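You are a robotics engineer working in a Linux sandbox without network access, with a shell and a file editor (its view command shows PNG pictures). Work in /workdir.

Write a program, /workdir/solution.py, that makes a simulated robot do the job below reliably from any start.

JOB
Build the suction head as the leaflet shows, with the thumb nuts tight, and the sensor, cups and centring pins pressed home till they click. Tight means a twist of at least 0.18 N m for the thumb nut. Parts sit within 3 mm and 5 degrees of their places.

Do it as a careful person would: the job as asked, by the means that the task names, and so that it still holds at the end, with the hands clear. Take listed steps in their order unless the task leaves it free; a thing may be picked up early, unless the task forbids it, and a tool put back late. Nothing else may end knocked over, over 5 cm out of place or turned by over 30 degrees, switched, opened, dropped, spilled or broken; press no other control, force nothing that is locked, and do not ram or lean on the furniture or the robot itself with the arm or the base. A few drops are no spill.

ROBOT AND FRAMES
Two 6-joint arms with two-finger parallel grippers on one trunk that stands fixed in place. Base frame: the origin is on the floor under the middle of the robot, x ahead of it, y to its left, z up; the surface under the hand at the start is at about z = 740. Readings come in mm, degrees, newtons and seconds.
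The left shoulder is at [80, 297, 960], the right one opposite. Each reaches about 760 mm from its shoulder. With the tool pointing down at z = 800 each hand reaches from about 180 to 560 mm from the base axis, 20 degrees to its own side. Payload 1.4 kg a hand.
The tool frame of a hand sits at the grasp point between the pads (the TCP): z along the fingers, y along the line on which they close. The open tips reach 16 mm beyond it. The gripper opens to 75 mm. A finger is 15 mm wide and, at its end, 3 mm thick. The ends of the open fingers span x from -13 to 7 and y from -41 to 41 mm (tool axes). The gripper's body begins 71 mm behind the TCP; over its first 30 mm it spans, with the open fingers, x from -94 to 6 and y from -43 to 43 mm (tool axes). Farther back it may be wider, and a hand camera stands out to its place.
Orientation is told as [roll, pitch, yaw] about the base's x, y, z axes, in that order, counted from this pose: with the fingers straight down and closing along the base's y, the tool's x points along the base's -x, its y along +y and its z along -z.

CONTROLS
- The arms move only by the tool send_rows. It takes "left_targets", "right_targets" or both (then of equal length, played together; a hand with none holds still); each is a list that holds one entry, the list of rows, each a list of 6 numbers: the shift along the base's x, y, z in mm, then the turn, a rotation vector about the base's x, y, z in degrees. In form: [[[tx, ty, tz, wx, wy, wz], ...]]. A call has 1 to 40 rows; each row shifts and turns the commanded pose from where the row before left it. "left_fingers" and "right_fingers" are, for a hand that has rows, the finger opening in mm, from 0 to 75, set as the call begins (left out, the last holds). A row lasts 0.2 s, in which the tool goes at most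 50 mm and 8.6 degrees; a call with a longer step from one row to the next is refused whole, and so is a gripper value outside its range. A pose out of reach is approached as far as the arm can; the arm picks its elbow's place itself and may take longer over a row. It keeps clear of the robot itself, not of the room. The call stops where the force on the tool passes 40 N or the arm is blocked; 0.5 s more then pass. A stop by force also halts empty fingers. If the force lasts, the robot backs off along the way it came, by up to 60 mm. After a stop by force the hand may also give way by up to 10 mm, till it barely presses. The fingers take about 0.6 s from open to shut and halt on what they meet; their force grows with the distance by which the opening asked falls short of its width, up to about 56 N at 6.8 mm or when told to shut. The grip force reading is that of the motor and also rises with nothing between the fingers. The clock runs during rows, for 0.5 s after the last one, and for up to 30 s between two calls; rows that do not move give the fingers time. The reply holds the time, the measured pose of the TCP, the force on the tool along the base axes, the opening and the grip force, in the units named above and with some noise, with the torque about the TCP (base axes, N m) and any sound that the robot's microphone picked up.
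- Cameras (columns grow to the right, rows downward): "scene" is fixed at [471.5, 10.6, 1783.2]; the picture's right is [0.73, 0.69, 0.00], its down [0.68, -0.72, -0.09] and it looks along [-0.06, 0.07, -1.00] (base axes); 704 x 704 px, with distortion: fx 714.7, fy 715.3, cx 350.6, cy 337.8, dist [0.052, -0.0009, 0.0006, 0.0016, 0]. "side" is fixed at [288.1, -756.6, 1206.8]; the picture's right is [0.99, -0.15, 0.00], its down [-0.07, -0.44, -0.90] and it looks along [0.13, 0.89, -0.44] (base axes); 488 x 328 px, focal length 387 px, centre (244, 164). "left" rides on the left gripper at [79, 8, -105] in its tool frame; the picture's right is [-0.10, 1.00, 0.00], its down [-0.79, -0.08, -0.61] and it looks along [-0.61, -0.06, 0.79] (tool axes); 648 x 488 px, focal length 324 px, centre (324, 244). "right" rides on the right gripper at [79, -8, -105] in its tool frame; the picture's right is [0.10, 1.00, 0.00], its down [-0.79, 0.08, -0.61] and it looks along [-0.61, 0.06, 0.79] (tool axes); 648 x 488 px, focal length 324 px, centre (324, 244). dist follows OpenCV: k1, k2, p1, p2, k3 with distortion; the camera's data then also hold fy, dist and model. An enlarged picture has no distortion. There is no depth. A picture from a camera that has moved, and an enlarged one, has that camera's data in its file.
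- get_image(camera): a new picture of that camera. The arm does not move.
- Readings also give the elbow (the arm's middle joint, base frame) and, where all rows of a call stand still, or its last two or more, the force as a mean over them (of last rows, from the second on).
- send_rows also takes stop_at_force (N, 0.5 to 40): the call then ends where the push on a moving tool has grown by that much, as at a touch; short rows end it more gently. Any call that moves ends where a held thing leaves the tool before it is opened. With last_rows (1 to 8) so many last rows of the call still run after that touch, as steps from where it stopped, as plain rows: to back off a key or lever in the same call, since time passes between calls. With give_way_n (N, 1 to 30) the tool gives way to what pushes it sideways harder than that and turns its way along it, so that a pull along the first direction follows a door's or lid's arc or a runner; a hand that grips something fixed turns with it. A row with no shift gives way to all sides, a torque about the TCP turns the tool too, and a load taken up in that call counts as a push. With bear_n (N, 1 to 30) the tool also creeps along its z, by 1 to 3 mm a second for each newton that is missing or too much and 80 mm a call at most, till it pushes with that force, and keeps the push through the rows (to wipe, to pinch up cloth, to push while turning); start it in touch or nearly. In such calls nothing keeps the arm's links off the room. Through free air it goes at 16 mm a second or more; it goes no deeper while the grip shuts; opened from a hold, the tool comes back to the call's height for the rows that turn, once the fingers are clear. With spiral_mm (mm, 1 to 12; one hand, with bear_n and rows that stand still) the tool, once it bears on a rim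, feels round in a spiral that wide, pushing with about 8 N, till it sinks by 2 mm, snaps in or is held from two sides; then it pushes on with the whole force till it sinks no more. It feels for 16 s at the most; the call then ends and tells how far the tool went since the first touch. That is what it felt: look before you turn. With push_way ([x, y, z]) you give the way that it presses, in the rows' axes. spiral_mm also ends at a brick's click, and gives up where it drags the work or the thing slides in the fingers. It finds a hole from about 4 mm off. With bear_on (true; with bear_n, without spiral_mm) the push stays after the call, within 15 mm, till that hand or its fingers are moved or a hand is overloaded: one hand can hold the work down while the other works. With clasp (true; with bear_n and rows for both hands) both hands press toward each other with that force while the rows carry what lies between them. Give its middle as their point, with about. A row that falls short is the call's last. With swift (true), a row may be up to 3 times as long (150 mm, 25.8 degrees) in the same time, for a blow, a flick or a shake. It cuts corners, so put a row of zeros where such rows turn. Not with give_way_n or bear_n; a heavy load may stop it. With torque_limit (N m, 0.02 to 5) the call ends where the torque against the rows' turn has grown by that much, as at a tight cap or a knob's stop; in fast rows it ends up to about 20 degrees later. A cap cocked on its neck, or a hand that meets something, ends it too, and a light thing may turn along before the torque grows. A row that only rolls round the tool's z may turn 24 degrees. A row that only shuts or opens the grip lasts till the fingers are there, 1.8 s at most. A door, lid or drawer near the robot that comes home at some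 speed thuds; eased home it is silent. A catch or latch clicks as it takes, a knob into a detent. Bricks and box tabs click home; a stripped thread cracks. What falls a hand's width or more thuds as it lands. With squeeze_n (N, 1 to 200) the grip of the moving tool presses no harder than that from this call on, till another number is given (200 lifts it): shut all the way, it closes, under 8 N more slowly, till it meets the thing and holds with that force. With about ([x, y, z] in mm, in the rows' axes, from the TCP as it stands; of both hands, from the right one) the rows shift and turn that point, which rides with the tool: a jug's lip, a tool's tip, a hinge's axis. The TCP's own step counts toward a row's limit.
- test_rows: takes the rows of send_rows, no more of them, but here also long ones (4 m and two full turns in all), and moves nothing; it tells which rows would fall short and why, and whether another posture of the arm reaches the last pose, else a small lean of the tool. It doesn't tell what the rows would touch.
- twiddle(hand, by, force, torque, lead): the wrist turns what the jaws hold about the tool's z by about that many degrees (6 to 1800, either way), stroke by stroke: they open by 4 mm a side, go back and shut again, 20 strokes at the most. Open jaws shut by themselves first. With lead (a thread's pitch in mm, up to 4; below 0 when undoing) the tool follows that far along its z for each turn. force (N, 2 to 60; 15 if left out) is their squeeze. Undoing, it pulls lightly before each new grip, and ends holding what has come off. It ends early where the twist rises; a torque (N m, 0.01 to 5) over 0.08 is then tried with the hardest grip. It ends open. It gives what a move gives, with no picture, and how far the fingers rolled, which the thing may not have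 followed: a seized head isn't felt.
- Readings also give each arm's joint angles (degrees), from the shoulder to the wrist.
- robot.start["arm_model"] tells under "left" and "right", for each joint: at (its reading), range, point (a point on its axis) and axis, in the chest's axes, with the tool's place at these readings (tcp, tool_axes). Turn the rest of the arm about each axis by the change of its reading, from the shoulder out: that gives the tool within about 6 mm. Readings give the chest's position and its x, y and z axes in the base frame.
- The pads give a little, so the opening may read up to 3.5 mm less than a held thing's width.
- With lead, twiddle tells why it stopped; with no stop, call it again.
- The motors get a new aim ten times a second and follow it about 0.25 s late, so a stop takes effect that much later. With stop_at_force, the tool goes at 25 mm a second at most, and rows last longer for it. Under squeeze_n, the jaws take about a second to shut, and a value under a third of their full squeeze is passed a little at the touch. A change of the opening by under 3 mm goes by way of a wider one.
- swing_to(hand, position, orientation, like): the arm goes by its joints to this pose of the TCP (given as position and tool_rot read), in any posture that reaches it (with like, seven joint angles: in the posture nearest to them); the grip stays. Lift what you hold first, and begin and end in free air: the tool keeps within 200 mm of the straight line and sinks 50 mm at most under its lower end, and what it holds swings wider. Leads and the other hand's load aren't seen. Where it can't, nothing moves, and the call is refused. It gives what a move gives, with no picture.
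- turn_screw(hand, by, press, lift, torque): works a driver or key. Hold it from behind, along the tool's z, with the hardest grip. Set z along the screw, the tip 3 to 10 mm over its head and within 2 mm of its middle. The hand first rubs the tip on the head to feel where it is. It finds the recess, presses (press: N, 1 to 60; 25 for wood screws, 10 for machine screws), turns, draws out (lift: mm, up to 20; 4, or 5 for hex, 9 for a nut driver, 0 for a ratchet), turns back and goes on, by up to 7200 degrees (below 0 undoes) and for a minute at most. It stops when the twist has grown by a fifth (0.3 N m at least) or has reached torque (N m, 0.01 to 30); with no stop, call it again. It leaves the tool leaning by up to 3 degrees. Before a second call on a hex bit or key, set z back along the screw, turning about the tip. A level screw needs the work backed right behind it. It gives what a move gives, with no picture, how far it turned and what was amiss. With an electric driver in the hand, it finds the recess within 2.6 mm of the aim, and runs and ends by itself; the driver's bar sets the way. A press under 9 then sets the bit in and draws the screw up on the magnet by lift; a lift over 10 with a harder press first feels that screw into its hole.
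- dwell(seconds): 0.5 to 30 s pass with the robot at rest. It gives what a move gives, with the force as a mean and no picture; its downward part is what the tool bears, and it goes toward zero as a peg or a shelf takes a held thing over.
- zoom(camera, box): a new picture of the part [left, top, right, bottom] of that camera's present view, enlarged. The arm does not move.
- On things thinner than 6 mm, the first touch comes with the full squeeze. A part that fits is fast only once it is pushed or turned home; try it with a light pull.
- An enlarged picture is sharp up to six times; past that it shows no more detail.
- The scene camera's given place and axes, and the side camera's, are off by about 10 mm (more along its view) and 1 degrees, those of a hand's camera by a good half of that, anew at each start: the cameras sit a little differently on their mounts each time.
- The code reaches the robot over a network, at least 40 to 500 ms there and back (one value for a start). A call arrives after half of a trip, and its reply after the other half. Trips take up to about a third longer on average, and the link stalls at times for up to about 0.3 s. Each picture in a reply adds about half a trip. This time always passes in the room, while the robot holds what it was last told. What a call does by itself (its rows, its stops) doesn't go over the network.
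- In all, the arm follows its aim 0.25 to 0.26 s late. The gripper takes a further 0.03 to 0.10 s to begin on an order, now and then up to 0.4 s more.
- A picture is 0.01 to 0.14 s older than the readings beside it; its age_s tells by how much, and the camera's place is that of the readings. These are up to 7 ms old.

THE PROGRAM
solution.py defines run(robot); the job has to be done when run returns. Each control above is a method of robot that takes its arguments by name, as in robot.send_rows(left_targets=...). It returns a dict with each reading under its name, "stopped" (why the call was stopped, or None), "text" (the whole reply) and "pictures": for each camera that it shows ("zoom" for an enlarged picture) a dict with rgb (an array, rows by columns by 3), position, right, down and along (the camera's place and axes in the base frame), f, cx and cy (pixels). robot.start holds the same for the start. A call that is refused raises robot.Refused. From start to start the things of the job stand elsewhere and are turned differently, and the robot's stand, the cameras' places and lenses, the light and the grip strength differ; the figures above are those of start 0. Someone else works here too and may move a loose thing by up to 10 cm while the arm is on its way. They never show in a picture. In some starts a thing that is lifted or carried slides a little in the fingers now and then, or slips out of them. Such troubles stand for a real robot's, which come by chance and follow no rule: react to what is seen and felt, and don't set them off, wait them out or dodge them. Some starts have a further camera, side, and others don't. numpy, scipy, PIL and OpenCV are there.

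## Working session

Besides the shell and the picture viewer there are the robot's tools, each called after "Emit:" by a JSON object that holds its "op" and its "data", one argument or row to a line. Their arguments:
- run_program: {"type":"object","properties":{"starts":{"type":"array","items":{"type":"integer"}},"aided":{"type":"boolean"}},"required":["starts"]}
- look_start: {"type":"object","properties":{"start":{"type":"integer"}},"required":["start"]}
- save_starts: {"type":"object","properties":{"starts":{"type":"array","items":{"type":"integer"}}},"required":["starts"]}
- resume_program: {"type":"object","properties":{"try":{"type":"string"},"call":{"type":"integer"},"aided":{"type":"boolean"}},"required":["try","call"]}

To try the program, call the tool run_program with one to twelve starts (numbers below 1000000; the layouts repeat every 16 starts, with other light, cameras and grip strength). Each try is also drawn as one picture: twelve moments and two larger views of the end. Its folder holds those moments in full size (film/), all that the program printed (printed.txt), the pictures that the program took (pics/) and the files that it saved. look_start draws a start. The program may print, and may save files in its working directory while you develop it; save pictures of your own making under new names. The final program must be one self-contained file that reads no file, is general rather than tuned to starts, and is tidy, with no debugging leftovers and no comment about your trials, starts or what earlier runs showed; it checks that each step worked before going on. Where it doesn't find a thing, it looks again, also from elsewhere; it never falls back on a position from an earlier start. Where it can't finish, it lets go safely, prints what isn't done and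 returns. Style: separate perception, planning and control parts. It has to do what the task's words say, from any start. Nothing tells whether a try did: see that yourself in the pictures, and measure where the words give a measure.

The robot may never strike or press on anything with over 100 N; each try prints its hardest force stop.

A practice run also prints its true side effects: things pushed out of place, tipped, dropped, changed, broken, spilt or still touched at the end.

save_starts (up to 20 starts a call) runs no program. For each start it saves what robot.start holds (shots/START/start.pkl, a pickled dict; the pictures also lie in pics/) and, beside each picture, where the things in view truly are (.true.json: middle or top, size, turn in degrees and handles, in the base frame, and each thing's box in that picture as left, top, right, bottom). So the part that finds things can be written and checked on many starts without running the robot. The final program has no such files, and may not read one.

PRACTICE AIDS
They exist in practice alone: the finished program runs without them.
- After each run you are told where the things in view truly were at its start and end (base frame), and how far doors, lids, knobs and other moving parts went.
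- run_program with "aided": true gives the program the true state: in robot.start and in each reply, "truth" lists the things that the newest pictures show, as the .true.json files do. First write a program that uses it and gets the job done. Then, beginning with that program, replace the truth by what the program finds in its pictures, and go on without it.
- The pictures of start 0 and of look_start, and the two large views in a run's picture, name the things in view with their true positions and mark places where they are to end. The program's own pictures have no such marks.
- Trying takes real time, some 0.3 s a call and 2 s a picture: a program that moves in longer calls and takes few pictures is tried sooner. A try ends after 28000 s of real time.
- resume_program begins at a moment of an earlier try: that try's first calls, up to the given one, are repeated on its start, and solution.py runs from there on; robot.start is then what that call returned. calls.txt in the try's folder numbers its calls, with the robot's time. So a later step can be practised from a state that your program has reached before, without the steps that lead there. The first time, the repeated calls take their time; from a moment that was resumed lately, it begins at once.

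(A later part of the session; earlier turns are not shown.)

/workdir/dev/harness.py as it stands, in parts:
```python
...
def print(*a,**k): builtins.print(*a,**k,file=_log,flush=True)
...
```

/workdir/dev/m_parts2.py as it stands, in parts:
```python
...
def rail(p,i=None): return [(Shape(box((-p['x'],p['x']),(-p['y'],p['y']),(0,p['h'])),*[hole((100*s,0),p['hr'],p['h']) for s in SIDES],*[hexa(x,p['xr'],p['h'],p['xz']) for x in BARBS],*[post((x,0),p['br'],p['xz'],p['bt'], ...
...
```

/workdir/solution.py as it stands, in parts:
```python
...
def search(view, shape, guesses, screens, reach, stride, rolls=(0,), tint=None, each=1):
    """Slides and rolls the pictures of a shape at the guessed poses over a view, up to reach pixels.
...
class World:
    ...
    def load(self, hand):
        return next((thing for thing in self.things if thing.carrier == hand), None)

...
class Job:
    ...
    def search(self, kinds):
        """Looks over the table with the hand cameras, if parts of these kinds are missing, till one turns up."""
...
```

```bash
cd /workdir && sed -n 1,200p src/l_route.py; grep -n -A14 "def neutral" src/m_control.py; grep -n "ASIDE\s*=\|PARKED\s*=\|ASIDE,\|, ASIDE" src/*.py
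```

```text
# ======================================================================================
# Planning: the route of each part from where it lies to its seat
# ======================================================================================

class Leg:
    """One move on a part's route: a hand goes to a pose and there does an action.

    The actions are "take", "snatch", "seat", "set down" and "hand over"; the last goes on with the
    leg `then`. cost counts the rest of the route too.
    """

    def __init__(self, cost, action=None, hand=None, tool=None, opening=None, width=None, slant=0, then=None):
        self.cost, self.action, self.hand, self.tool = cost, action, hand, tool
        self.opening, self.width, self.slant, self.then = opening, width, slant, then


def cheapest(legs):
    return min([Leg(np.inf), *legs], key=lambda leg: leg.cost)


class Route:
    """The ways for one part to one seat, directly or with a change of grip."""

    DETOUR, ROLLING, SNATCH = 2.5, 0.6, 5.0

    def __init__(self, planner, part, seat):
        self.planner, self.world, self.part, self.seat = planner, planner.world, part, seat
        self.grips, self.terrain = GRIPS[part.kind], Terrain(planner.world, [part])
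        self.seating = {hand: planner.at_seat(hand, seat, self.grips, self.terrain).costs + self.grips.costs
                        for hand in HANDS}
        self.least_detour = self.DETOUR + min(costs.min() for costs in self.seating.values())
        self._rests = None

    def first_leg(self, hand_at=None):
        """How to take the part. hand_at is (hand, tool) if a hand is already near it."""
        best, detours = Leg(np.inf), []
        for slant in sorted({side * slant for slant in self.grips.slants for side in SIDES}, key=abs):
            for hand in HANDS if best.cost > self.least_detour - self.DETOUR + 0.06 * abs(slant) else ():
                option = self.planner.at_part(hand, self.part, self.terrain, slant, hand_at)
                for k in np.flatnonzero(np.isfinite(option.costs)):
                    take = "take", hand, option.tools[k], option.openings[k], self.grips.widths[k], slant
                    best = cheapest([best, Leg(option.costs[k] + self.seating[hand][k], *take)])
                    detours.append((Leg(option.costs[k] + self.grips.costs[k], *take), k))
        onward = {}
        for leg, k in sorted(detours, key=lambda each: each[0].cost):
            if leg.cost + self.least_detour + 0.5 >= best.cost or len(onward) > (12 if best.hand else 60):
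                break
            if (leg.hand, k) not in onward:
                onward[leg.hand, k] = self._detour(leg.hand, self.grips.tools[k], leg.width).cost
            leg.cost += onward[leg.hand, k]
            best = cheapest([best, leg])
        return best if best.cost < self.least_detour + self.SNATCH else cheapest([best, self._snatch(hand_at)])

    def _snatch(self, hand_at):
        """Gets hold of the part in any way, to lay it down where there is more room."""
        T, shape = self.world.pose(self.part), self.part.kind.shape
        yaws, leans, slants = np.mgrid[-180:180:10, -20:61:10, -24:25:12].reshape(3, -1)
        R = turns_about(2, yaws) @ turns_about(1, -leans) @ turns_about(0, slants) @ TOOL_DOWN
        across = R[..., 1] @ T[:3, :3]
        widths = 2 * np.ceil(np.abs((shape.corners - shape.middle) @ across.T).max(0))
        pads = np.array([(x, 0, -depth) for x in (-5, -1, 3) for depth in (10, 13, 16)], float)
        doubts = (3 * np.abs(across[:, 2]) * np.hypot(*across.T[:2]) + 0.02 * np.abs(slants)
                  + np.where(widths > WIDE_OPEN - 2 * Planner.WIDE_GAP, np.inf, 0))[:, None] - 0.15 * (10 + pads[:, 2])
        tools, legs = poses(apply(T, shape.middle), R)[:, None] @ poses(pads, np.eye(3)), []
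        for hand in HANDS:
            costs, openings = self.planner.weigh(hand, tools, widths, self.terrain)
            costs += doubts + Planner.change(hand, tools, hand_at) + self.least_detour + self.SNATCH
            best = np.unravel_index(costs.argmin(), costs.shape)
            legs.append(Leg(costs[best], "snatch", hand, tools[best], openings[best], widths[best[0]]))
        return cheapest(legs)

    def next_leg(self, hand, width):
        """How to go on with the part as the hand now holds it."""
        grip = inverse(self.part.local)
        if not self.part.kind.period:
            grip = pose(R=turn((90 - heading(grip[:3, 1])) * Z)) @ grip
        option = self.planner.at_seat(hand, self.seat, Grips(self.part.kind, [(grip, width, 0)]), self.terrain, 5)
        direct = Leg(option.costs[0], "seat", hand, option.tools[0], option.openings[0], width)
        return direct if direct.cost < self.least_detour + 1 else cheapest([direct, self._detour(hand, grip, width)])

    def _detour(self, hand, grip, width):
        rest = self._set_down(hand, grip, width)
        return rest if rest.cost < self.least_detour + 1.5 else cheapest([rest, self._hand_over(hand, grip, width)])

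    def _find_rests(self):
        """Poses in which the part can stand or lie on the bare table, and the cost of going on from each."""
        kind, finish, rests = self.part.kind, dict(self.seating), []
        spots = list(free_spots(self.world, self.terrain, kind))

        def holding(spot):
            return {hand: self.planner.at_spot(hand, spot, self.grips, self.terrain).costs for hand in HANDS}

        for spot in spots if kind not in HOLDERS else ():
            costs = holding(spot)
            rests.append((spot, min((costs[hand] + self.seating[hand]).min() for hand in HANDS)))
            for hand in HANDS:
                finish[hand] = np.minimum(finish[hand], costs[hand] + self.grips.costs + self.DETOUR + rests[-1][1])
        lying = pose(kind.shape.corners[:, 0].max() * Z, turn(90 * Y)) @ pose(-kind.shape.middle)
        for spot, yaw in itertools.product(spots[:3], () if kind.period else range(0, 360, 45)):
            spot = spot @ pose(R=turn(yaw * Z)) @ lying
            costs = holding(spot)
            rests.append((spot, self.ROLLING + min((costs[hand] + finish[hand]).min() for hand in HANDS)))
        return sorted(rests, key=lambda rest: rest[1])

    def _set_down(self, hand, grip, width):
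        """Puts the part on the table in a pose from which it is easier to go on."""
        kind, legs = self.part.kind, []
        if self._rests is None:
            self._rests = self._find_rests()
        for spot, onward in self._rests:
            if self.DETOUR + onward < cheapest(legs).cost:
                option = self.planner.at_spot(hand, spot, Grips(kind, [(grip, width, 0)]), self.terrain)
                legs.append(Leg(self.DETOUR + option.costs[0] + onward, "set down", hand, option.tools[0],
                                option.openings[0], width))
        return cheapest(legs)

    def _hand_over(self, hand, grip, width):
        """Holds the part out to the other hand, which then takes it to its seat directly."""
        taker, legs, checks = other_hand(hand), [], 0
        giver_shape = Shape(HAND_BODY, fingers_at(width))
        meetings, strains = meeting_poses(self.planner, hand)
        takes = inverse(grip) @ self.part.kind.turns(30) @ self.grips.tools[:, None]
        costs = self.DETOUR + 0.5 + self.seating[taker][:, None] + 0.8 * (1 + takes[..., 2, 2])
        costs[takes[..., 2, 2] > 0.2] = np.inf
        for k, spin in zip(*np.unravel_index(np.argsort(costs, axis=None), costs.shape)):
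            if costs[k, spin] + 0.5 >= cheapest(legs).cost or checks > 150:
                break
            checks, take, opening = checks + 1, takes[k, spin], self.grips.widths[k] + 2 * Planner.WIDE_GAP
            shut = apply(take, hand_points(self.grips.widths[k])[0])
            if giver_shape.distance(shut).min() < 3:
                continue
            fingers, body = (np.vstack([apply(take, points - back * Z) for back in (0, 20)])
                             for points in hand_points(opening))
            if giver_shape.distance(fingers).min() < 3 or giver_shape.distance(body).min() < 20:
                continue
            both = strains + np.maximum(*[self.planner.strain(taker, meetings @ take @ pose(-back * Z))
                                          for back in (0, 60)])
            then = Leg(0, "take", taker, take, opening, self.grips.widths[k])
            legs.append(Leg(costs[k, spin] + both.min(), "hand over", hand, meetings[both.argmin()],
                            width + 2 * Planner.WIDE_GAP, width, then=then))
        return cheapest(legs)


def meeting_poses(planner, hand):
    """Poses in which a hand can hold a part out to the other one, and their strains."""
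    inward = planner.calibration.links[hand].mirror
    yaws, leans, rolls = np.mgrid[0:91:15, 15:106:15, -180:180:20].reshape(3, -1)
    R = turns_about(2, inward * yaws) @ turns_about(1, -leans) @ turns_about(2, rolls) @ TOOL_DOWN
    tools = np.vstack([poses(np.array([x, 0, 990.0]), R) for x in (380, 480)])
    strains = np.maximum(planner.strain(hand, tools), planner.strain(hand, tools @ pose(-50 * Z)))
    return tools[np.isfinite(strains)], strains[np.isfinite(strains)]


def free_spots(world, terrain, kind, count=6):
    """Poses in which a part can stand on the bare table, far from other things and from each other."""
    bare = np.uint8(world.table_top & (terrain.heights < TABLE + 1))
    room = (cv2.distanceTransform(bare, cv2.DIST_L2, 3) * Terrain.CELL).ravel()
    x, y, yaw = np.mgrid[230:620:20, -440:441:20, 0:180:30 if kind.period else 180].reshape(3, -1)
    spots = poses(np.c_[x, y, TABLE + 0 * x], turns_about(2, yaw))
    outline = kind.shape.skin(12.0)
    around = room[Terrain.cells(outline @ spots[:, :3, :3].transpose(0, 2, 1) + spots[:, None, :3, 3])].min(1)
    merit = np.where(around > 14, around.clip(0, 45) - 0.06 * np.abs(y) - 0.06 * np.abs(x - 380), -np.inf)
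    for _ in range(count * (1 + bool(kind.period))):
        best = merit.argmax()
        if np.isfinite(merit[best]):
            yield spots[best]
        merit[(np.hypot(x - x[best], y - y[best]) < 110) & (np.abs(wrap(yaw - yaw[best], 180)) < 45)] = -np.inf


def lay_down_leg(planner, hand, width):
    """How a hand can put its load on the bare table, lying as low as it can, without a plan for it."""
    world, part = planner.world, planner.world.load(hand)
    terrain, middle = Terrain(world), apply(part.local, part.kind.shape.middle)
    points = np.vstack([apply(part.local, part.kind.shape.corners), hand_points(width)[0] + 2 * Z])
    yaws, leans = np.mgrid[-180:180:15, -45:61:15].reshape(2, -1)
    R = turns_about(2, yaws) @ turns_about(1, -leans) @ TOOL_DOWN
    heights, legs = (R[:, 2] @ (middle - points).T).max(1), []
    for spot in free_spots(world, terrain, part.kind):
        tools = poses(spot[:3, 3] + np.outer(heights + 1, Z) - R @ middle, R)
        costs, openings = (each[0] for each in planner.weigh(hand, tools[None], np.array([width]), terrain))
        if part.kind.period:
            headings = np.degrees(np.arctan2(*(R @ part.local[:3, 0]).T[1::-1]))
            costs += np.abs(wrap(headings - heading(spot[:, 0]), 180)) / 15
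        best = np.argmin(costs + 0.2 * heights)
        legs.append(Leg(costs[best] + 0.2 * heights[best], "set down", hand, tools[best], openings[best], width))
    return cheapest(legs)


def regrip_leg(planner, part, hand_at=None, hands=HANDS):
    """How to take hold of a part that is on its seat."""
    grips, terrain, legs = GRIPS[part.kind], Terrain(planner.world, [part]), []
    for hand in hands:
        option = planner.at_part(hand, part, terrain, hand_at=hand_at)
        k = np.argmin(option.costs + grips.costs)
        legs.append(Leg(option.costs[k] + grips.costs[k], "take", hand, option.tools[k], option.openings[k],
                        grips.widths[k]))
    return cheapest(legs)


def easiest_route(planner, part, seats):
188:    def neutral(self, q):
189-        """The aim with which the arm just bears its load at these joints."""
190-        load = self.world.load(self.hand)
191-        if load is None:
192-            return q
193-        return q + self.spring(apply(load.local, load.kind.shape.middle), load.kind.weight * Z, q=q)
194-
195-    def bearing(self, point, force, torque=(0, 0, 0), q=None):
196-        """The aim with which a point of the tool bears on something like this."""
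197-        lead = self.spring(point, force, torque)
198-        return self.neutral(self.q if q is None else q) + lead + np.clip(2 * lead, *self.leads)
199-
200-    def ease(self):
201-        """Stops pushing."""
202-        self.set_aim(self.neutral(self.q))
src/k_plan.py:126:PARKED, ASIDE = np.array([[-75.0, 0, 105, 70, 90, 0], [-12, 14, 102, 54, 90, 0]])
```

```bash
cd /workdir && ./b.sh harness && cp solution.py /tmp/devsol.py && cp dev/solution_027.py solution.py && cat > /tmp/r.py <<'E'
import glob,gzip,pickle,re,numpy as np
np.set_printoptions(suppress=True,precision=0,linewidth=200)
for d in sorted(glob.glob('/workdir/runs/02[1346]_*'),key=lambda d:int(d.split('start')[1])%16):
    try: L=open(d+'/log.txt').read()
    except: continue
    out=[]
    for m in re.finditer(r'ROUTE cup rail.*?(?=ROUTE|\Z)',L,re.S):
        t=m.group(0); ck=re.search(r'  grip .*?\nCK (\d+)',t,re.S)
        if not ck: continue
        c=pickle.load(gzip.open(d+'/ck%04d.pkl'%int(ck.group(1))))
        h=[x for x in c['things'] if x[3] in('left','right')]
        if not h: continue
        g=np.linalg.inv(h[0][1]); tk=re.findall(r'take (\w+) ([\d.]+).*slant (-?\d+)',t)[-1]
        tilt=re.search(r'tilt ([\d.]+)',t)
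        yaw=np.degrees(np.arctan2(g[1,1],g[0,1]))%180
        out.append('x%4.0f y%3.0f lean%3.0f c%s s%s tilt %s'%((g@[0,0,12,1])[0],yaw,np.degrees(np.arccos(-g[2,2])),tk[1],tk[2],tilt and tilt.group(1)))
    print(int(d.split('start')[1])%16,d[-12:],' | '.join(out))
E
python3 /tmp/r.py; ls dev | tr '\n' ' '; grep -n -A22 "def sight" src/h_eyes.py; grep -n -A22 "def look" src/h_eyes.py; sed -n 97,103p src/c_shapes.py
```

```text
0 /021_start96 x  -2 y120 lean 30 c0.5 s0 tilt 1.1 | x  -0 y180 lean 15 c0.2 s0 tilt 0.2
0 024_start128 x  -0 y120 lean 29 c0.5 s0 tilt 1.4 | x   0 y  0 lean 15 c0.2 s0 tilt 0.8
1 026_start145 x   0 y180 lean 23 c0.6 s12 tilt 4.6 | x   0 y180 lean 22 c0.1 s0 tilt 0.6
1 023_start113 x   0 y180 lean 22 c0.7 s12 tilt 4.8 | x   0 y180 lean 22 c0.3 s0 tilt 5.1
2 024_start130 x   0 y 60 lean 36 c0.7 s0 tilt 1.8 | x   1 y 60 lean 15 c0.3 s0 tilt 0.3
2 023_start114 x   1 y 60 lean 36 c1.2 s0 tilt 1.7 | x   2 y 60 lean 15 c0.4 s0 tilt 0.5
2 /021_start98 x   1 y 60 lean 36 c0.5 s0 tilt 0.4 | x   2 y 60 lean 15 c0.4 s0 tilt 0.2
2 026_start146 x   2 y 60 lean 36 c0.6 s0 tilt 0.8 | x   1 y 60 lean 15 c0.3 s0 tilt 0.7
3 026_start147 x   0 y  0 lean 22 c1.9 s0 tilt 1.0 | x  -0 y  0 lean 15 c0.2 s0 tilt 0.5
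3 023_start115 x   0 y  0 lean 30 c1.5 s0 tilt 0.8 | x   0 y180 lean  0 c0.4 s0 tilt 0.3
4 026_start148 x  -2 y 60 lean 15 c1.1 s-12 tilt 4.9 | x  -1 y120 lean 15 c0.4 s0 tilt 0.6
4 024_start132 x  -3 y120 lean 15 c1.0 s-12 tilt 4.7 | x   0 y  0 lean  0 c0.2 s0 tilt 0.4
4 023_start116 x  -2 y 60 lean 15 c1.1 s-12 tilt 4.8 | x   0 y180 lean  0 c0.2 s0 tilt 0.9
4 021_start100 x  -2 y120 lean 15 c0.4 s0 tilt 0.5 | x  -0 y  0 lean 22 c0.2 s0 tilt 0.2
5 024_start133 x   1 y120 lean 42 c1.5 s0 tilt 1.0 | x  -0 y180 lean  8 c0.0 s0 tilt 0.2
5 023_start117 x   1 y120 lean 48 c0.7 s0 tilt 2.0 | x   0 y180 lean 22 c0.1 s0 tilt 0.7
5 026_start149 x  -0 y180 lean 30 c1.7 s12 tilt 4.4 | x   0 y  0 lean 30 c0.1 s0 tilt 0.7
6 021_start102 x  -0 y  0 lean 36 c1.6 s-12 tilt 3.0 | x  -0 y180 lean 22 c0.1 s0 tilt 0.1
6 026_start150 x  -0 y180 lean 36 c1.6 s-12 tilt 4.4 | x  -0 y  0 lean 22 c0.1 s0 tilt 0.3
6 024_start134 x -55 y  0 lean 30 c1.9 s0 tilt 1.8 | x   0 y  0 lean 22 c0.1 s0 tilt 0.5
7 023_start119 x   1 y 60 lean 49 c2.7 s0 tilt None | x -56 y 60 lean 36 c2.9 s12 tilt None | x   0 y  0 lean 30 c0.1 s0 tilt 1.8 | x   0 y  0 lean 15 c0.1 s0 tilt None | x   0 y180 lean 22 c0.1 s0 tilt 0.7
7 026_start151 x  -0 y 60 lean 49 c2.7 s0 tilt 1.8 | x  -0 y180 lean 30 c0.1 s0 tilt 0.6
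7 021_start103 
7 024_start135 x  -1 y 60 lean 48 c2.8 s0 tilt 3.0 | x  -0 y  0 lean 30 c0.1 s0 tilt 1.1
8 021_start104 x  -1 y 60 lean 42 c0.8 s0 tilt 0.2 | x  -0 y120 lean  0 c0.3 s0 tilt 7.3 | x  -0 y  0 lean  0 c0.2 s0 tilt 0.2
8 024_start136 x  -0 y 60 lean 42 c0.8 s0 tilt 1.5 | x  -0 y  0 lean  0 c0.1 s0 tilt 0.9
8 023_start120 x  -0 y 60 lean 42 c0.8 s0 tilt 1.4 | x   0 y120 lean  0 c0.3 s0 tilt 0.8
9 023_start121 x  -0 y180 lean  0 c0.2 s0 tilt 0.5 | x   0 y180 lean 22 c0.3 s0 tilt 0.5
9 026_start153 x   1 y120 lean  0 c0.6 s0 tilt 3.2 | x   0 y180 lean 22 c0.4 s0 tilt 0.8
10 026_start154 x   0 y 60 lean 42 c0.8 s0 tilt 1.6 | x  -0 y180 lean 22 c0.1 s0 tilt 0.2
10 024_start138 x   0 y 60 lean 42 c0.9 s0 tilt 0.9 | x   0 y  0 lean  8 c0.0 s0 tilt 0.2
10 021_start106 x   0 y 60 lean 42 c0.9 s0 tilt 0.5 | x   0 y  0 lean  8 c0.0 s0 tilt 0.6
11 024_start139 x -52 y 60 lean 36 c5.1 s12 tilt 35.4 | x  -0 y  0 lean 42 c0.2 s0 tilt 3.4
11 026_start155 x -54 y 60 lean 36 c7.2 s12 tilt 38.1 | x  -0 y180 lean 42 c0.2 s0 tilt 1.5
11 021_start107 x -54 y 60 lean 36 c5.1 s12 tilt 36.8 | x   0 y180 lean 42 c0.2 s0 tilt 0.4
11 023_start123 x -53 y 60 lean 36 c5.7 s12 tilt 7.0 | x   0 y180 lean 22 c0.1 s0 tilt 0.8
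12 023_start124 x  -3 y 60 lean 15 c0.5 s0 tilt 0.4 | x  -0 y180 lean 22 c0.3 s0 tilt 1.1
12 024_start140 x   1 y 90 lean  0 c1.0 s0 tilt 2.8 | x  -0 y180 lean 22 c0.3 s0 tilt 0.9
12 021_start108 x  -3 y 60 lean 22 c0.6 s0 tilt 0.6 | x  -0 y180 lean 22 c0.3 s0 tilt None | x  -0 y180 lean 22 c0.7 s12 tilt 5.1
13 021_start109 x  54 y120 lean 30 c2.0 s0 tilt 3.6 | x  -0 y180 lean 22 c0.1 s0 tilt 0.7
14 023_start126 x   0 y120 lean 42 c1.8 s-12 tilt 2.9 | x   0 y180 lean  8 c0.0 s0 tilt 0.5
14 024_start142 x  -1 y120 lean 30 c1.3 s-12 tilt 4.8 | x  -0 y  0 lean  8 c0.0 s0 tilt 0.2
14 021_start110 x  -1 y120 lean 30 c1.8 s-12 tilt 5.3 | x  -0 y180 lean  8 c0.1 s0 tilt 0.3
15 023_start127 x   1 y120 lean  1 c0.4 s0 tilt 4.6 | x   0 y180 lean  8 c0.1 s0 tilt 0.1
15 024_start143 x   2 y 90 lean  1 c0.6 s0 tilt 1.4 | x  -0 y180 lean 15 c0.0 s0 tilt 0.9
15 021_start111 x   4 y120 lean  1 c0.5 s0 tilt 3.3 | x   0 y180 lean 15 c0.1 s0 tilt 0.3
base.py bundle.py calib.pkl cams.pkl ck19_240.pkl common.py e1.py e10.py e11.py e12.py e2.py e3.py e4.py e5.py e6.py e7.py e8.py e9.py ed.py f1.py f2.py f3.py f4.py f5.py harness.py lag.py lag2.py lay m_arm.py m_body.py m_col.py m_finger.py m_frame.py m_frame2.py m_parts.py m_parts2.py m_tint.py m_tray.py m_tray2.py names.py off.py solution_023.py solution_024.py solution_027.py sv.py t2.py t_arm.py t_aud.py t_bias.py t_col.py t_cup.py t_cup.sh t_cup2.py t_det.py t_dry.py t_f1.py t_find.py t_fr.py t_gamma.py t_go.py t_grips.py t_hem.py t_hem2.py t_k.py t_lay.py t_ly2.py t_lying.py t_mount.py t_nut.sh t_off.py t_off2.py t_off3.py t_pl.py t_pl2.py t_pl3.py t_pl4.py t_q.py t_rel.py t_s23.py t_s30.py t_sv.py t_sv2.py t_tight.py t_tight2.py t_tight3.py t_tq.py t_tray.py t_tri.py 113:    def sight(self, thing, slack, others=()):
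114-        """Corrects the pose of a thing that is in a hand or on the frame. Tells whether it was seen.
115-
116-        slack is the covariance of what may have happened to it, and others are more poses to try.
117-        """
118-        shape, to_camera = thing.kind.shape, inverse(self.camera()) @ self.world.carrier_pose(thing.carrier)
119-        T, doubt = to_camera @ thing.local, turned(thing.doubt + slack, to_camera)
120-        about, screens = apply(T, shape.middle), self.world.screens(self.camera(), [thing])
121-        found = self._best_fit(shape, T, 2 * doubt, screens, about, [to_camera @ each for each in others])
122-        good = found.support > self.SEEN and found.count > 20
123-        before = thing.local  # DEV
124-        if good:
125-            noise = np.linalg.inv(found.information + 1e-6 * np.eye(6)) \
126-                + spread_of([0.05, 0.05, 1.2], 0.2, turn_between(Z, about))
127-            gain = doubt @ np.linalg.inv(doubt + noise)
128-            thing.local = inverse(to_camera) @ nudged(T, gain @ step_between(T, found.T, about), about)
129-            thing.doubt = turned(doubt - gain @ doubt, inverse(to_camera))
130-        print('  sight', thing.kind.name, round(found.support, 2), found.count, step_between(before, thing.local, apply(before, shape.middle)), 'along %.1f' % (step_between(T, found.T, about)[:3] @ unit(about)), 'sd', np.sqrt(np.diag(thing.doubt)))  # DEV
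131-        return good
132-
133-    def is_hidden(self, thing):
134-        """Whether most of a thing is behind others."""
135-        camera = self.camera()
17:    def look(self, closely_at=None, radius=30.0):
18-        """Takes a picture, and an enlarged one of a ball round a point if one is given."""
19-        body = self.world.body
20-        self.views = [View(body.call("get_image", camera=self.hand)["pictures"][self.hand])]
21-        if closely_at is not None:
22-            view, point = self.views[0], apply(inverse(self.camera()), closely_at)
23-            times = min(view.size[1] / 2 / (view.f * radius / max(point[2], 50)), 4)
24-            half = view.size / times / 2
25-            middle = np.clip(view.project(point), half, view.size - half)
26-            if times > 1.5:
27-                part = [int(v) for v in np.r_[middle - half, middle + half]]
28-                self.views.append(View(body.call("zoom", camera=self.hand, box=part)["pictures"]["zoom"]))
29-
30-    def _reach(self, shape, T, doubt, about):
31-        """How many pixels from its pose T a shape may show."""
32-        points = apply(T, shape.corners[::len(shape.corners) // 8])
33-        slips = [np.sqrt(np.trace((lever(p - about) @ doubt @ lever(p - about).T)[:3, :3])) / max(p[2], 80)
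34-                 for p in points]
35-        return float(np.clip(2.2 * self.views[0].f * np.median(slips), 4, 70))
36-
37-    def _sharpen(self, shape, rough, doubt, screens, expected):
38-        """Carries a fit on in the enlarged picture, if there is one."""
39-        if len(self.views) == 1:
              Lathe([(8.96, 0, 0.4), (8.96, 44.7, 0.4)], rings=[(4.6, 0), (4.6, 44.7)]),
              tints=[DARK], reversible=True, bore=4.6, weight=0.3)
RAIL = Kind("cup rail", 2, box((-115, 115), (-13.8, 13.8), (0, BAR_TOP)),
            *[hole((100 * s, 0), 4.85, BAR_TOP) for s in SIDES],
            *[hexagon((x, 0), 7.5, BAR_TOP, BARB_FOOT) for x in BARBS],
            *[post((x, 0), 2.65, BARB_FOOT, BARB_TOP, 0.7) for x in BARBS],
            tints=[RED], period=180, tilts=[90 * X, -90 * X], weight=2.8)
```

```bash
cd /workdir && cat dev/t_pl4.py | head -30; tail -12 dev/harness.py; for d in 026_start155 024_start139 021_start107; do echo "== $d"; awk '/^ROUTE cup rail/{n++} n==1' runs/$d/log.txt | grep -v "pic \|learnt\|frame" | tail -n +9 | head -32 | cut -c1-140; done
```

```text
from t_pl import *
def hexp(x,yaw):
    for t,w,c in hexagon_pinches((-30,-15,0,8,15,22,30,36,42,48)): yield pose((x,0,0),turn(yaw*Z))@t,w,0
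def side(x):
    for t,w,c in pinches(28,(0,16),(10,),range(-45,61,15),depths=(10,)): yield pose((x,0,0))@t,w,0
def tilted(gr,a):
    gr=list(gr)
    for s in ((1,-1) if a else (1,)):
        for t,w,c in gr:
            for up in ((0,4,8) if a else (0,)): yield pose(up*Z)@t@pose((0,0,9))@pose(R=turn(s*a*X))@pose((0,0,-9)),w,0
fam={'mid0':lambda:hexp(0,0),'mid60':lambda:[*hexp(0,60),*hexp(0,-60)],'mid30':lambda:[*hexp(0,30),*hexp(0,-30)],
 'end0':lambda:[*hexp(55,0),*hexp(-55,0)],'end30':lambda:[g for x in(55,-55) for y in(30,-30) for g in hexp(x,y)],'end60':lambda:[g for x in(55,-55) for y in(60,-60) for g in hexp(x,y)],
 'side0':lambda:side(0),'side80':lambda:[*side(80),*side(-80)],'side105':lambda:[*side(105),*side(-105)]}
for s in map(int,sys.argv[1:]):
    W=world(s); P=Planner(W); p=max((t for t in W.things if t.kind is RAIL),key=lambda t:t.local[0,3])
    for state in('bare','built'):
        if state=='built':
            for seats in list(itertools.islice(leaflet_steps(W.frame),2)):
                for x in seats:
                    q=next(t for t in W.things if t.kind is x.kind and t.carrier=='table'); q.carrier='frame'; q.local=x.local
        te=Terrain(W,[p]); out=[]
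        for n,f in fam.items():
            r=[]
            for a in (0,12,24):
                g=Grips(RAIL,tilted(f(),a)); tools=W.pose(p)@RAIL.turns(15)@g.tools[:,None]
                c=min((P.weigh(h,tools,g.widths,te)[0]-2*tools[...,2,1]**2).min() for h in HANDS); r.append('%.1f'%c if c<99 else '-')
            out.append(n+' '+'/'.join(r))
        print(s%16,state,' | '.join(out))
    globals()['leaflet_steps']=steps
Job.saved=0; Job.troubles=[]
def end(J): say('END',sum(s.done for s in sum(J.steps,[])),'of 20, t',J.world.body.readings['time_s'],'troubles',len(J.troubles))
def run(robot):
    R=Logged(robot); J=Job(R); guarded(J.run,R); end(J)
def resume(robot,ck,last=9):
    R=Logged(robot); J=Job(R); restore(J,ck,last); real=Arm.relax; left=[2]
    def relax(a):
        if left[0]: left[0]-=1
        else: real(a)
    Arm.relax=relax
    guarded(J.run,R); end(J)
== 026_start155
  take right 7.2 [-4.4  2.3 -0.3  0.2  0.3  0. ] slant 12 open 29.0
   go [  9. -69.  86. -54.   5.  19.] [ 19.  93.  41. -42. -36.  33.] [-0.   1.1  3. ]
   trim [-0.9 -2. ] [  0.   0.   0.  53.   0. -60.] [  1.   7. -58.  85.  -3. -39.]
  grip 13.2 [-0.3  0.3  3.8 -0.2 -0.   0.3] [-0.  -0.2 -0.4 -0.1  0.   0.2]
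   go [ -10.   -5.   23. -130.  -22.   -5.] [ -4. -90. -33.  22.  29. -34.] [3.9 1.3 1.7]
  resync [ -10.   -5.   23. -130.  -22.   -5.]
CK 348
 LEG seat 0.0 789.0
   go [ -20.   47.  -91. -108.  -39.   11.] [ 18.  99.  35. -36. -36. -34.] [7.3 3.9 3.5]
  sight cup rail 0.3 204 [0. 0. 0. 0. 0. 0.] along -13.5 sd [1.7 0.7 1.7 1.7 5.2 1.7]
  sight cup rail 0.78 213 [29.7  0.2 16.6  0.3 39.4 -0.3] along -4.4 sd [0.7 0.3 1.1 0.3 0.3 0.3]
  misses [[5.4, -1.51, 75.57], [-11.01, -34.22, -32.51]] tilt 38.1
CK 351
 LEG hand over 4.3 793.3
   go [ -1.  12. -63.   1.   7.  -5.] [ 20. -90.  35. -30.  31. -35.] [2.  1.6 3.2]
   go [ -0.  54. -28.  43.   0.   2.] [ 24.  72.  46. -42. -27. -29.] [ 0.5 -0.2 -3.1]
   go [  0. -55. -25. 101.   6. -41.] [ 24. -76.  49. -47.  27.  37.] [ 0.3 -0.   1.6]
  sight cup rail 0.8 258 [ 0.9  1.8 -2.7  0.2  0.  -0.3] along 2.8 sd [0.7 1.  0.4 0.4 0.4 0.6]
   go [  6.  17. -13.  28.   6.  27.] [ 24.  72. -56. -53.  26.  42.] [-0.1 -0.3 -1.6]
  sight cup rail 0.82 285 [ 0.4 -0.4 -0.6 -0.2  0.  -0. ] along 0.1 sd [0.5 0.9 0.4 0.3 0.3 0.4]
   go [ 9. 27. -5.  0. 17. 30.] [ 23.  70. -54. -56.  26.  39.] [-0.  -0.2 -1.9]
  grip 12.3 [ 0.  -0.2 -1.9  0.1  0.4  0.1] [ 0.4 -0.3  1.8 -0.2 -0.5 -0.1]
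   go [ -9. -30. -12.  -2.  -4. -16.] [-25. -91. -33.  22. -32. -34.] [ 0.5 -0.2  2.9]
   go [  0. -28. -29.  -3. -11. -10.] [-24. -88.  41.  23.  30.  31.] [ 0.6 -1.2  2.3]
CK 365
 LEG seat 0.0 831.7
   go [-12. -20.  43. -65. -38. -23.] [ 22.  67. -54.  46.  24.  35.] [ 0.4 -0.1 -0. ]
  sight cup rail 0.79 352 [ 0.5  0.3  0.3  0.1 -0.9 -0. ] along -0.0 sd [0.6 0.2 0.9 0.3 0.4 0.2]
  misses [[-4.84, 4.46, 39.3], [-6.43, 4.45, 38.09]] tilt 0.4
   go [ -2. -17.  14.  48.  -4.  -4.] [ 24.  69. -59.  52.  28.  35.] [-1.8  1.5 -0.3]
  sight cup rail 0.78 356 [ 0.  0. -0.  0. -0.  0.] along -0.1 sd [0.4 0.1 0.7 0.2 0.3 0.2]
  misses [[-1.7, 1.46, 38.31], [-2.04, 1.46, 37.54]] tilt 0.4
== 024_start139
  resync [ -11.  123. -257.  105.   -9.   -2.]
CK 299
 LEG seat 0.0 726.6
   go [   0.   38.  -46. -132.   52.   -2.] [ 14.  73.  54. -50. -39. -35.] [6.8 2.6 1.6]
  resync [   0.   38.  -46. -132.   52.   -2.]
  sight cup rail 0.26 195 [0. 0. 0. 0. 0. 0.] along -6.5 sd [1.7 0.7 1.7 1.7 5.2 1.7]
  sight cup rail 0.75 225 [28.7 -2.9 12.   2.2 36.  -2.6] along -8.5 sd [0.7 0.3 1.1 0.3 0.3 0.3]
  misses [[6.54, -7.01, 75.4], [3.36, -38.02, -31.15]] tilt 35.4
CK 303
 LEG hand over 4.3 732.3
   go [ -2. -24.  -4. -36.   6.  20.] [ 14. -79.  54. -50.  31. -35.] [1.  0.6 2.7]
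   go [ 17.  62.  11. -50.  25.  60.] [ 26.  77.  30. -33. -40. -41.] [-0.7 -0.2 -3.2]
   go [ -7.  16.   1.   3. -16. -22.] [-27.  39. -19. -33. -43. -47.] [-0.2  0.2 -1. ]
  sight cup rail 0.79 238 [ 0.8  2.7  1.7 -0.   0.4 -0.1] along 2.3 sd [0.6 1.  0.4 0.4 0.4 0.5]
   go [ -3.   1. -18.  69.   5. -27.] [ 26.  71. -60. -33.  45.  35.] [ 0.6  0.  -1.7]
  sight cup rail 0.83 263 [-0.5  1.4 -0.5 -0.2  0.1  0.2] along 1.4 sd [0.5 1.  0.4 0.4 0.3 0.4]
   go [ 10.  38.   2. -21.  -1.   7.] [ 26.  71. -58.  46.  45.  38.] [-0.8 -0.5 -2.2]
  grip 12.3 [-0.2 -0.5 -0.4 -0.  -0.  -0.1] [-0.3 -0.2  0.9  0.1  0.1 -0. ]
   go [ -7.  10. -26.  32.   0.  -5.] [ -6. -77. -59.  55.  16. -19.] [ 0.2 -0.4  0.4]
   go [ 11. -43.  33.  -0.  -9.  11.] [-29. -78.  55.  51. -39.  35.] [0.4 1.7 0.4]
CK 318
 LEG seat 0.0 775.4
   go [  2.   0. -25.  -6.   4. -31.] [ 25.  66. -58.  48.  45.  37.] [ 1.2 -0.8  1.6]
  sight cup rail 0.79 348 [ 0.1  0.1  0.1 -0.1 -1.  -0.2] along -0.0 sd [0.6 0.2 0.9 0.3 0.4 0.2]
  misses [[-3.1, 2.53, 42.65], [-4.16, 2.5, 39.95]] tilt 0.8
   go [ -7.   8. -31.  11.  -3.  -7.] [-26.  66. -58. -39. -41.  37.] [ 1.2 -0.3  0.9]
  sight cup rail 0.78 348 [ 0. -0.  0.  0.  0. -0.] along -0.0 sd [0.5 0.1 0.7 0.2 0.3 0.2]
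  misses [[0.56, -1.43, 38.81], [-0.09, -1.46, 38.95]] tilt 0.0
   trim [ 0.2 -1.   0.3 -1.7] [  0.   0.   0. -37.  29.   0.] [  2.  -5.   1. -31.  27.  -5.]
  dipped 0.39 [[0.2, -0.88, 0.96], [0.18, -0.87, -1.17]]
   go [-12.  -0. -40.  20.  -8.   5.] [-25.  66.  29. -41. -40.   6.] [ 1.7 -0.4  1.8]
  pushed [[1.63, -0.49, -5.51], [2.06, -0.47, -4.71]]
== 021_start107
   go [   1.   56. -164.   65.  -25.    6.] [ -7. -92. -58.  59.  31. -22.] [1.9 1.9 3.2]
  resync [   1.   56. -164.   65.  -25.    6.]
CK 297
 LEG seat 0.0 674.0
   go [ -12.   24.  -49. -131.  -66.   15.] [ 15.  77.  56. -40. -44. -41.] [5.5 4.6 3.4]
  resync [ -12.   24.  -49. -131.  -66.   15.]
  sight cup rail 0.23 184 [0. 0. 0. 0. 0. 0.] along -5.4 sd [1.7 0.7 1.7 1.7 5.2 1.7]
  sight cup rail 0.81 211 [30.4 -0.2 16.5  1.1 38.1 -1.3] along -4.5 sd [0.7 0.3 1.1 0.3 0.3 0.3]
  misses [[3.54, -2.33, 73.5], [-13.38, -33.84, -33.02]] tilt 36.8
CK 300
 LEG hand over 4.3 678.2
   go [-16. -53.  60. -68. -23.  21.] [ 15. -92.  56. -40.  32. -41.] [ 0.2 -0.6  1.3]
   go [-46. -34.  24.  44. -28. -37.] [ 28. -77.  48. -38. -37. -41.] [-0.6  2.4 -0.5]
   go [-42.  45.   9.  -8. -40. -28.] [ 33.  85.  29. -43.  35.  30.] [ 0.1  1.6 -2.3]
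  sight cup rail 0.73 260 [ 1.4  3.9  0.  -0.8  0.1  0.3] along 4.1 sd [0.7 1.  0.4 0.4 0.4 0.6]
   go [-27.   9.  12.  57. -38. -21.] [ 38.  79. -66. -42.  40.  33.] [-1.1  1.4 -2.9]
  sight cup rail 0.77 293 [ 0.7 -0.4 -0.6 -0.   0.  -0.1] along 0.3 sd [0.6 0.9 0.4 0.3 0.3 0.4]
   go [-42.  21.  -5.  29. -58.  10.] [ 39.  78. -67. -48.  45.  36.] [ 0.3  1.5 -2. ]
   trim [-1.9 -1.5] [  0.   0.   0.   0. -62. 184.] [ -11.   -1.   -2.   25. -103.  164.]
  grip 12.2 [-1.   1.9  0.1 -0.8  2.  -0.4] [ 0.4  0.1  1.  -0.2 -0.2  0.1]
   go [  5. -35.  41.  -4.   1. -18.] [-30. -86. -58.  59. -44. -43.] [-1.3 -0.8 -0.1]
   go [-12. -48.  32.  16.   9. -12.] [-31. -82.  50.  60.  35.  29.] [-1.4  1.9  0.7]
CK 313
 LEG seat 0.0 715.9
   go [ -4. -22.  -2. -23.  -2. -20.] [ 39.  76. -67.  40.  51.  34.] [ 1.2 -0.4  2.2]
  sight cup rail 0.78 362 [ 1.6 -0.1 -0.6  0.2 -0.9  1.4] along -1.7 sd [0.5 0.2 0.9 0.2 0.4 0.2]
  misses [[1.44, 0.51, 47.87], [-3.2, 0.59, 45.72]] tilt 1.4
   go [-18. -34.  13. -27. -33. -34.] [-20.  79. -66.  40. -37.  37.] [1.  0.2 2.2]
  sight cup rail 0.78 361 [ 0.1 -0.  -0.1 -0.   0.  -0. ] along -0.4 sd [0.4 0.1 0.7 0.2 0.3 0.2]
  misses [[0.62, -1.59, 39.78], [-1.05, -1.58, 40.88]] tilt 0.3
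   trim [ 0.3 -1.1  0.4 -3. ] [  0.   0.   0. -44.  49.  38.] [ -4.   8. -10. -51.  11.  24.]
   trim [ 1.2  1.   0.9 -0.2] [ 53.   0.   0.   0. 146. -34.] [ 36.  -6.  12. -10. 147. -47.]
```

```bash
cd /workdir && cmp solution.py dev/solution_027.py && echo same && cat dev/t_pl.py | head -20 && grep -n -A16 "def gaps" src/g_world.py; grep -n -B2 -A30 "^class Terrain" src/g_world.py | head -60
```

```text
same
from sv import *
import t_sv,time
np.set_printoptions(precision=1,suppress=True,linewidth=200)
def world(s):
    f=f'/tmp/w{s}.pkl'
    if not os.path.exists(f):
        W,S=t_sv.test(s,t_sv.pictures(f'007_start{s}')); pickle.dump((W.calibration.frame(),W.table_top,W.ground,[(t.kind.name,t.local) for t in W.things[1:]]),open(f,'wb'))
    F,top,gr,th=pickle.load(open(f,'rb')); W=World(None); W.calibration.frame_seen_at(F,True); W.table_top=top; W.ground=gr
    K={k.name:k for k in globals().values() if isinstance(k,Kind)}
    W.things+=[Thing(K[n],l,np.eye(6)) for n,l in th]; return W
import os
if __name__=='__main__':
  print([len(p) for p in hand_points(30)],{k.name:len(g.costs) for k,g in GRIPS.items()})
  for s in map(int,sys.argv[1:]):
    W=world(s); P=Planner(W); t=time.time(); out=[]
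    for seats in leaflet_steps(W.frame):
        todo=list(seats)
        while todo:
            ter=Terrain(W); kinds={x.kind for x in todo}
            SE={(x,h):P.at_seat(h,x,GRIPS[x.kind],ter) for x in todo for h in HANDS}
64:    def gaps(self, tools, points):
65-        """For each margin and pose, how far the lowest of these points of a tool is above the map."""
66-        placed = (np.float32(tools[:, :3]).reshape(-1, 4) @ np.float32(np.c_[points, np.ones(len(points))]).T)
67-        placed = placed.reshape(len(tools), 3, -1).transpose(0, 2, 1)
68-        cells = self.cells(placed)
69-        return np.array([(placed[..., 2] - grown[cells]).min(1) for grown in self.grown])
70-
71-
72-class Body:
73-    """The link to the robot, with its newest readings."""
74-
75-    def __init__(self, robot):
76-        self.robot, self.readings = robot, dict(robot.start)
77-
78-    def call(self, control, **arguments):
79-        reply = getattr(self.robot, control)(**arguments)
80-        self.readings.update((key, value) for key, value in reply.items() if key != "pictures")
34-
35-
36:class Terrain:
37-    """A map of how high everything stands, in cells of 2 mm."""
38-
39-    CELL, CORNER, SIZE = 2.0, np.array([-140.0, -760.0]), np.array([540, 760])
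40-    MARGINS = (0, 2, 6, 12, 20)
41-
42-    def __init__(self, world, but=()):
43-        self.heights = world.ground.copy()
44-        shapes = [(thing.kind.shape, world.pose(thing)) for thing in world.things
45-                  if thing.carrier not in HANDS and thing not in but]
46-        points = np.vstack([apply(T, shape.skin(2.0)) for shape, T in shapes])
47-        np.maximum.at(self.heights.ravel(), self.cells(points), np.float32(points[:, 2]))
48-        grown, self.grown = self.heights, []
49-        for more in np.diff((0, *self.MARGINS)):
50-            grown = cv2.dilate(grown, disc(more / self.CELL))
51-            self.grown.append(grown.ravel())
52-
53-    @classmethod
54-    def places(cls):
55-        cells = np.indices(cls.SIZE).transpose(1, 2, 0) * cls.CELL + cls.CORNER
56-        return np.dstack([cells, np.full(cls.SIZE, TABLE)])
57-
58-    @classmethod
59-    def cells(cls, points):
60-        rows, columns = (((points[..., k] - np.float32(cls.CORNER[k])) / cls.CELL + 0.5)
61-                         .astype(np.int32).clip(0, cls.SIZE[k] - 1) for k in (0, 1))
62-        return rows * np.int32(cls.SIZE[1]) + columns
63-
64-    def gaps(self, tools, points):
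65-        """For each margin and pose, how far the lowest of these points of a tool is above the map."""
66-        placed = (np.float32(tools[:, :3]).reshape(-1, 4) @ np.float32(np.c_[points, np.ones(len(points))]).T)
```

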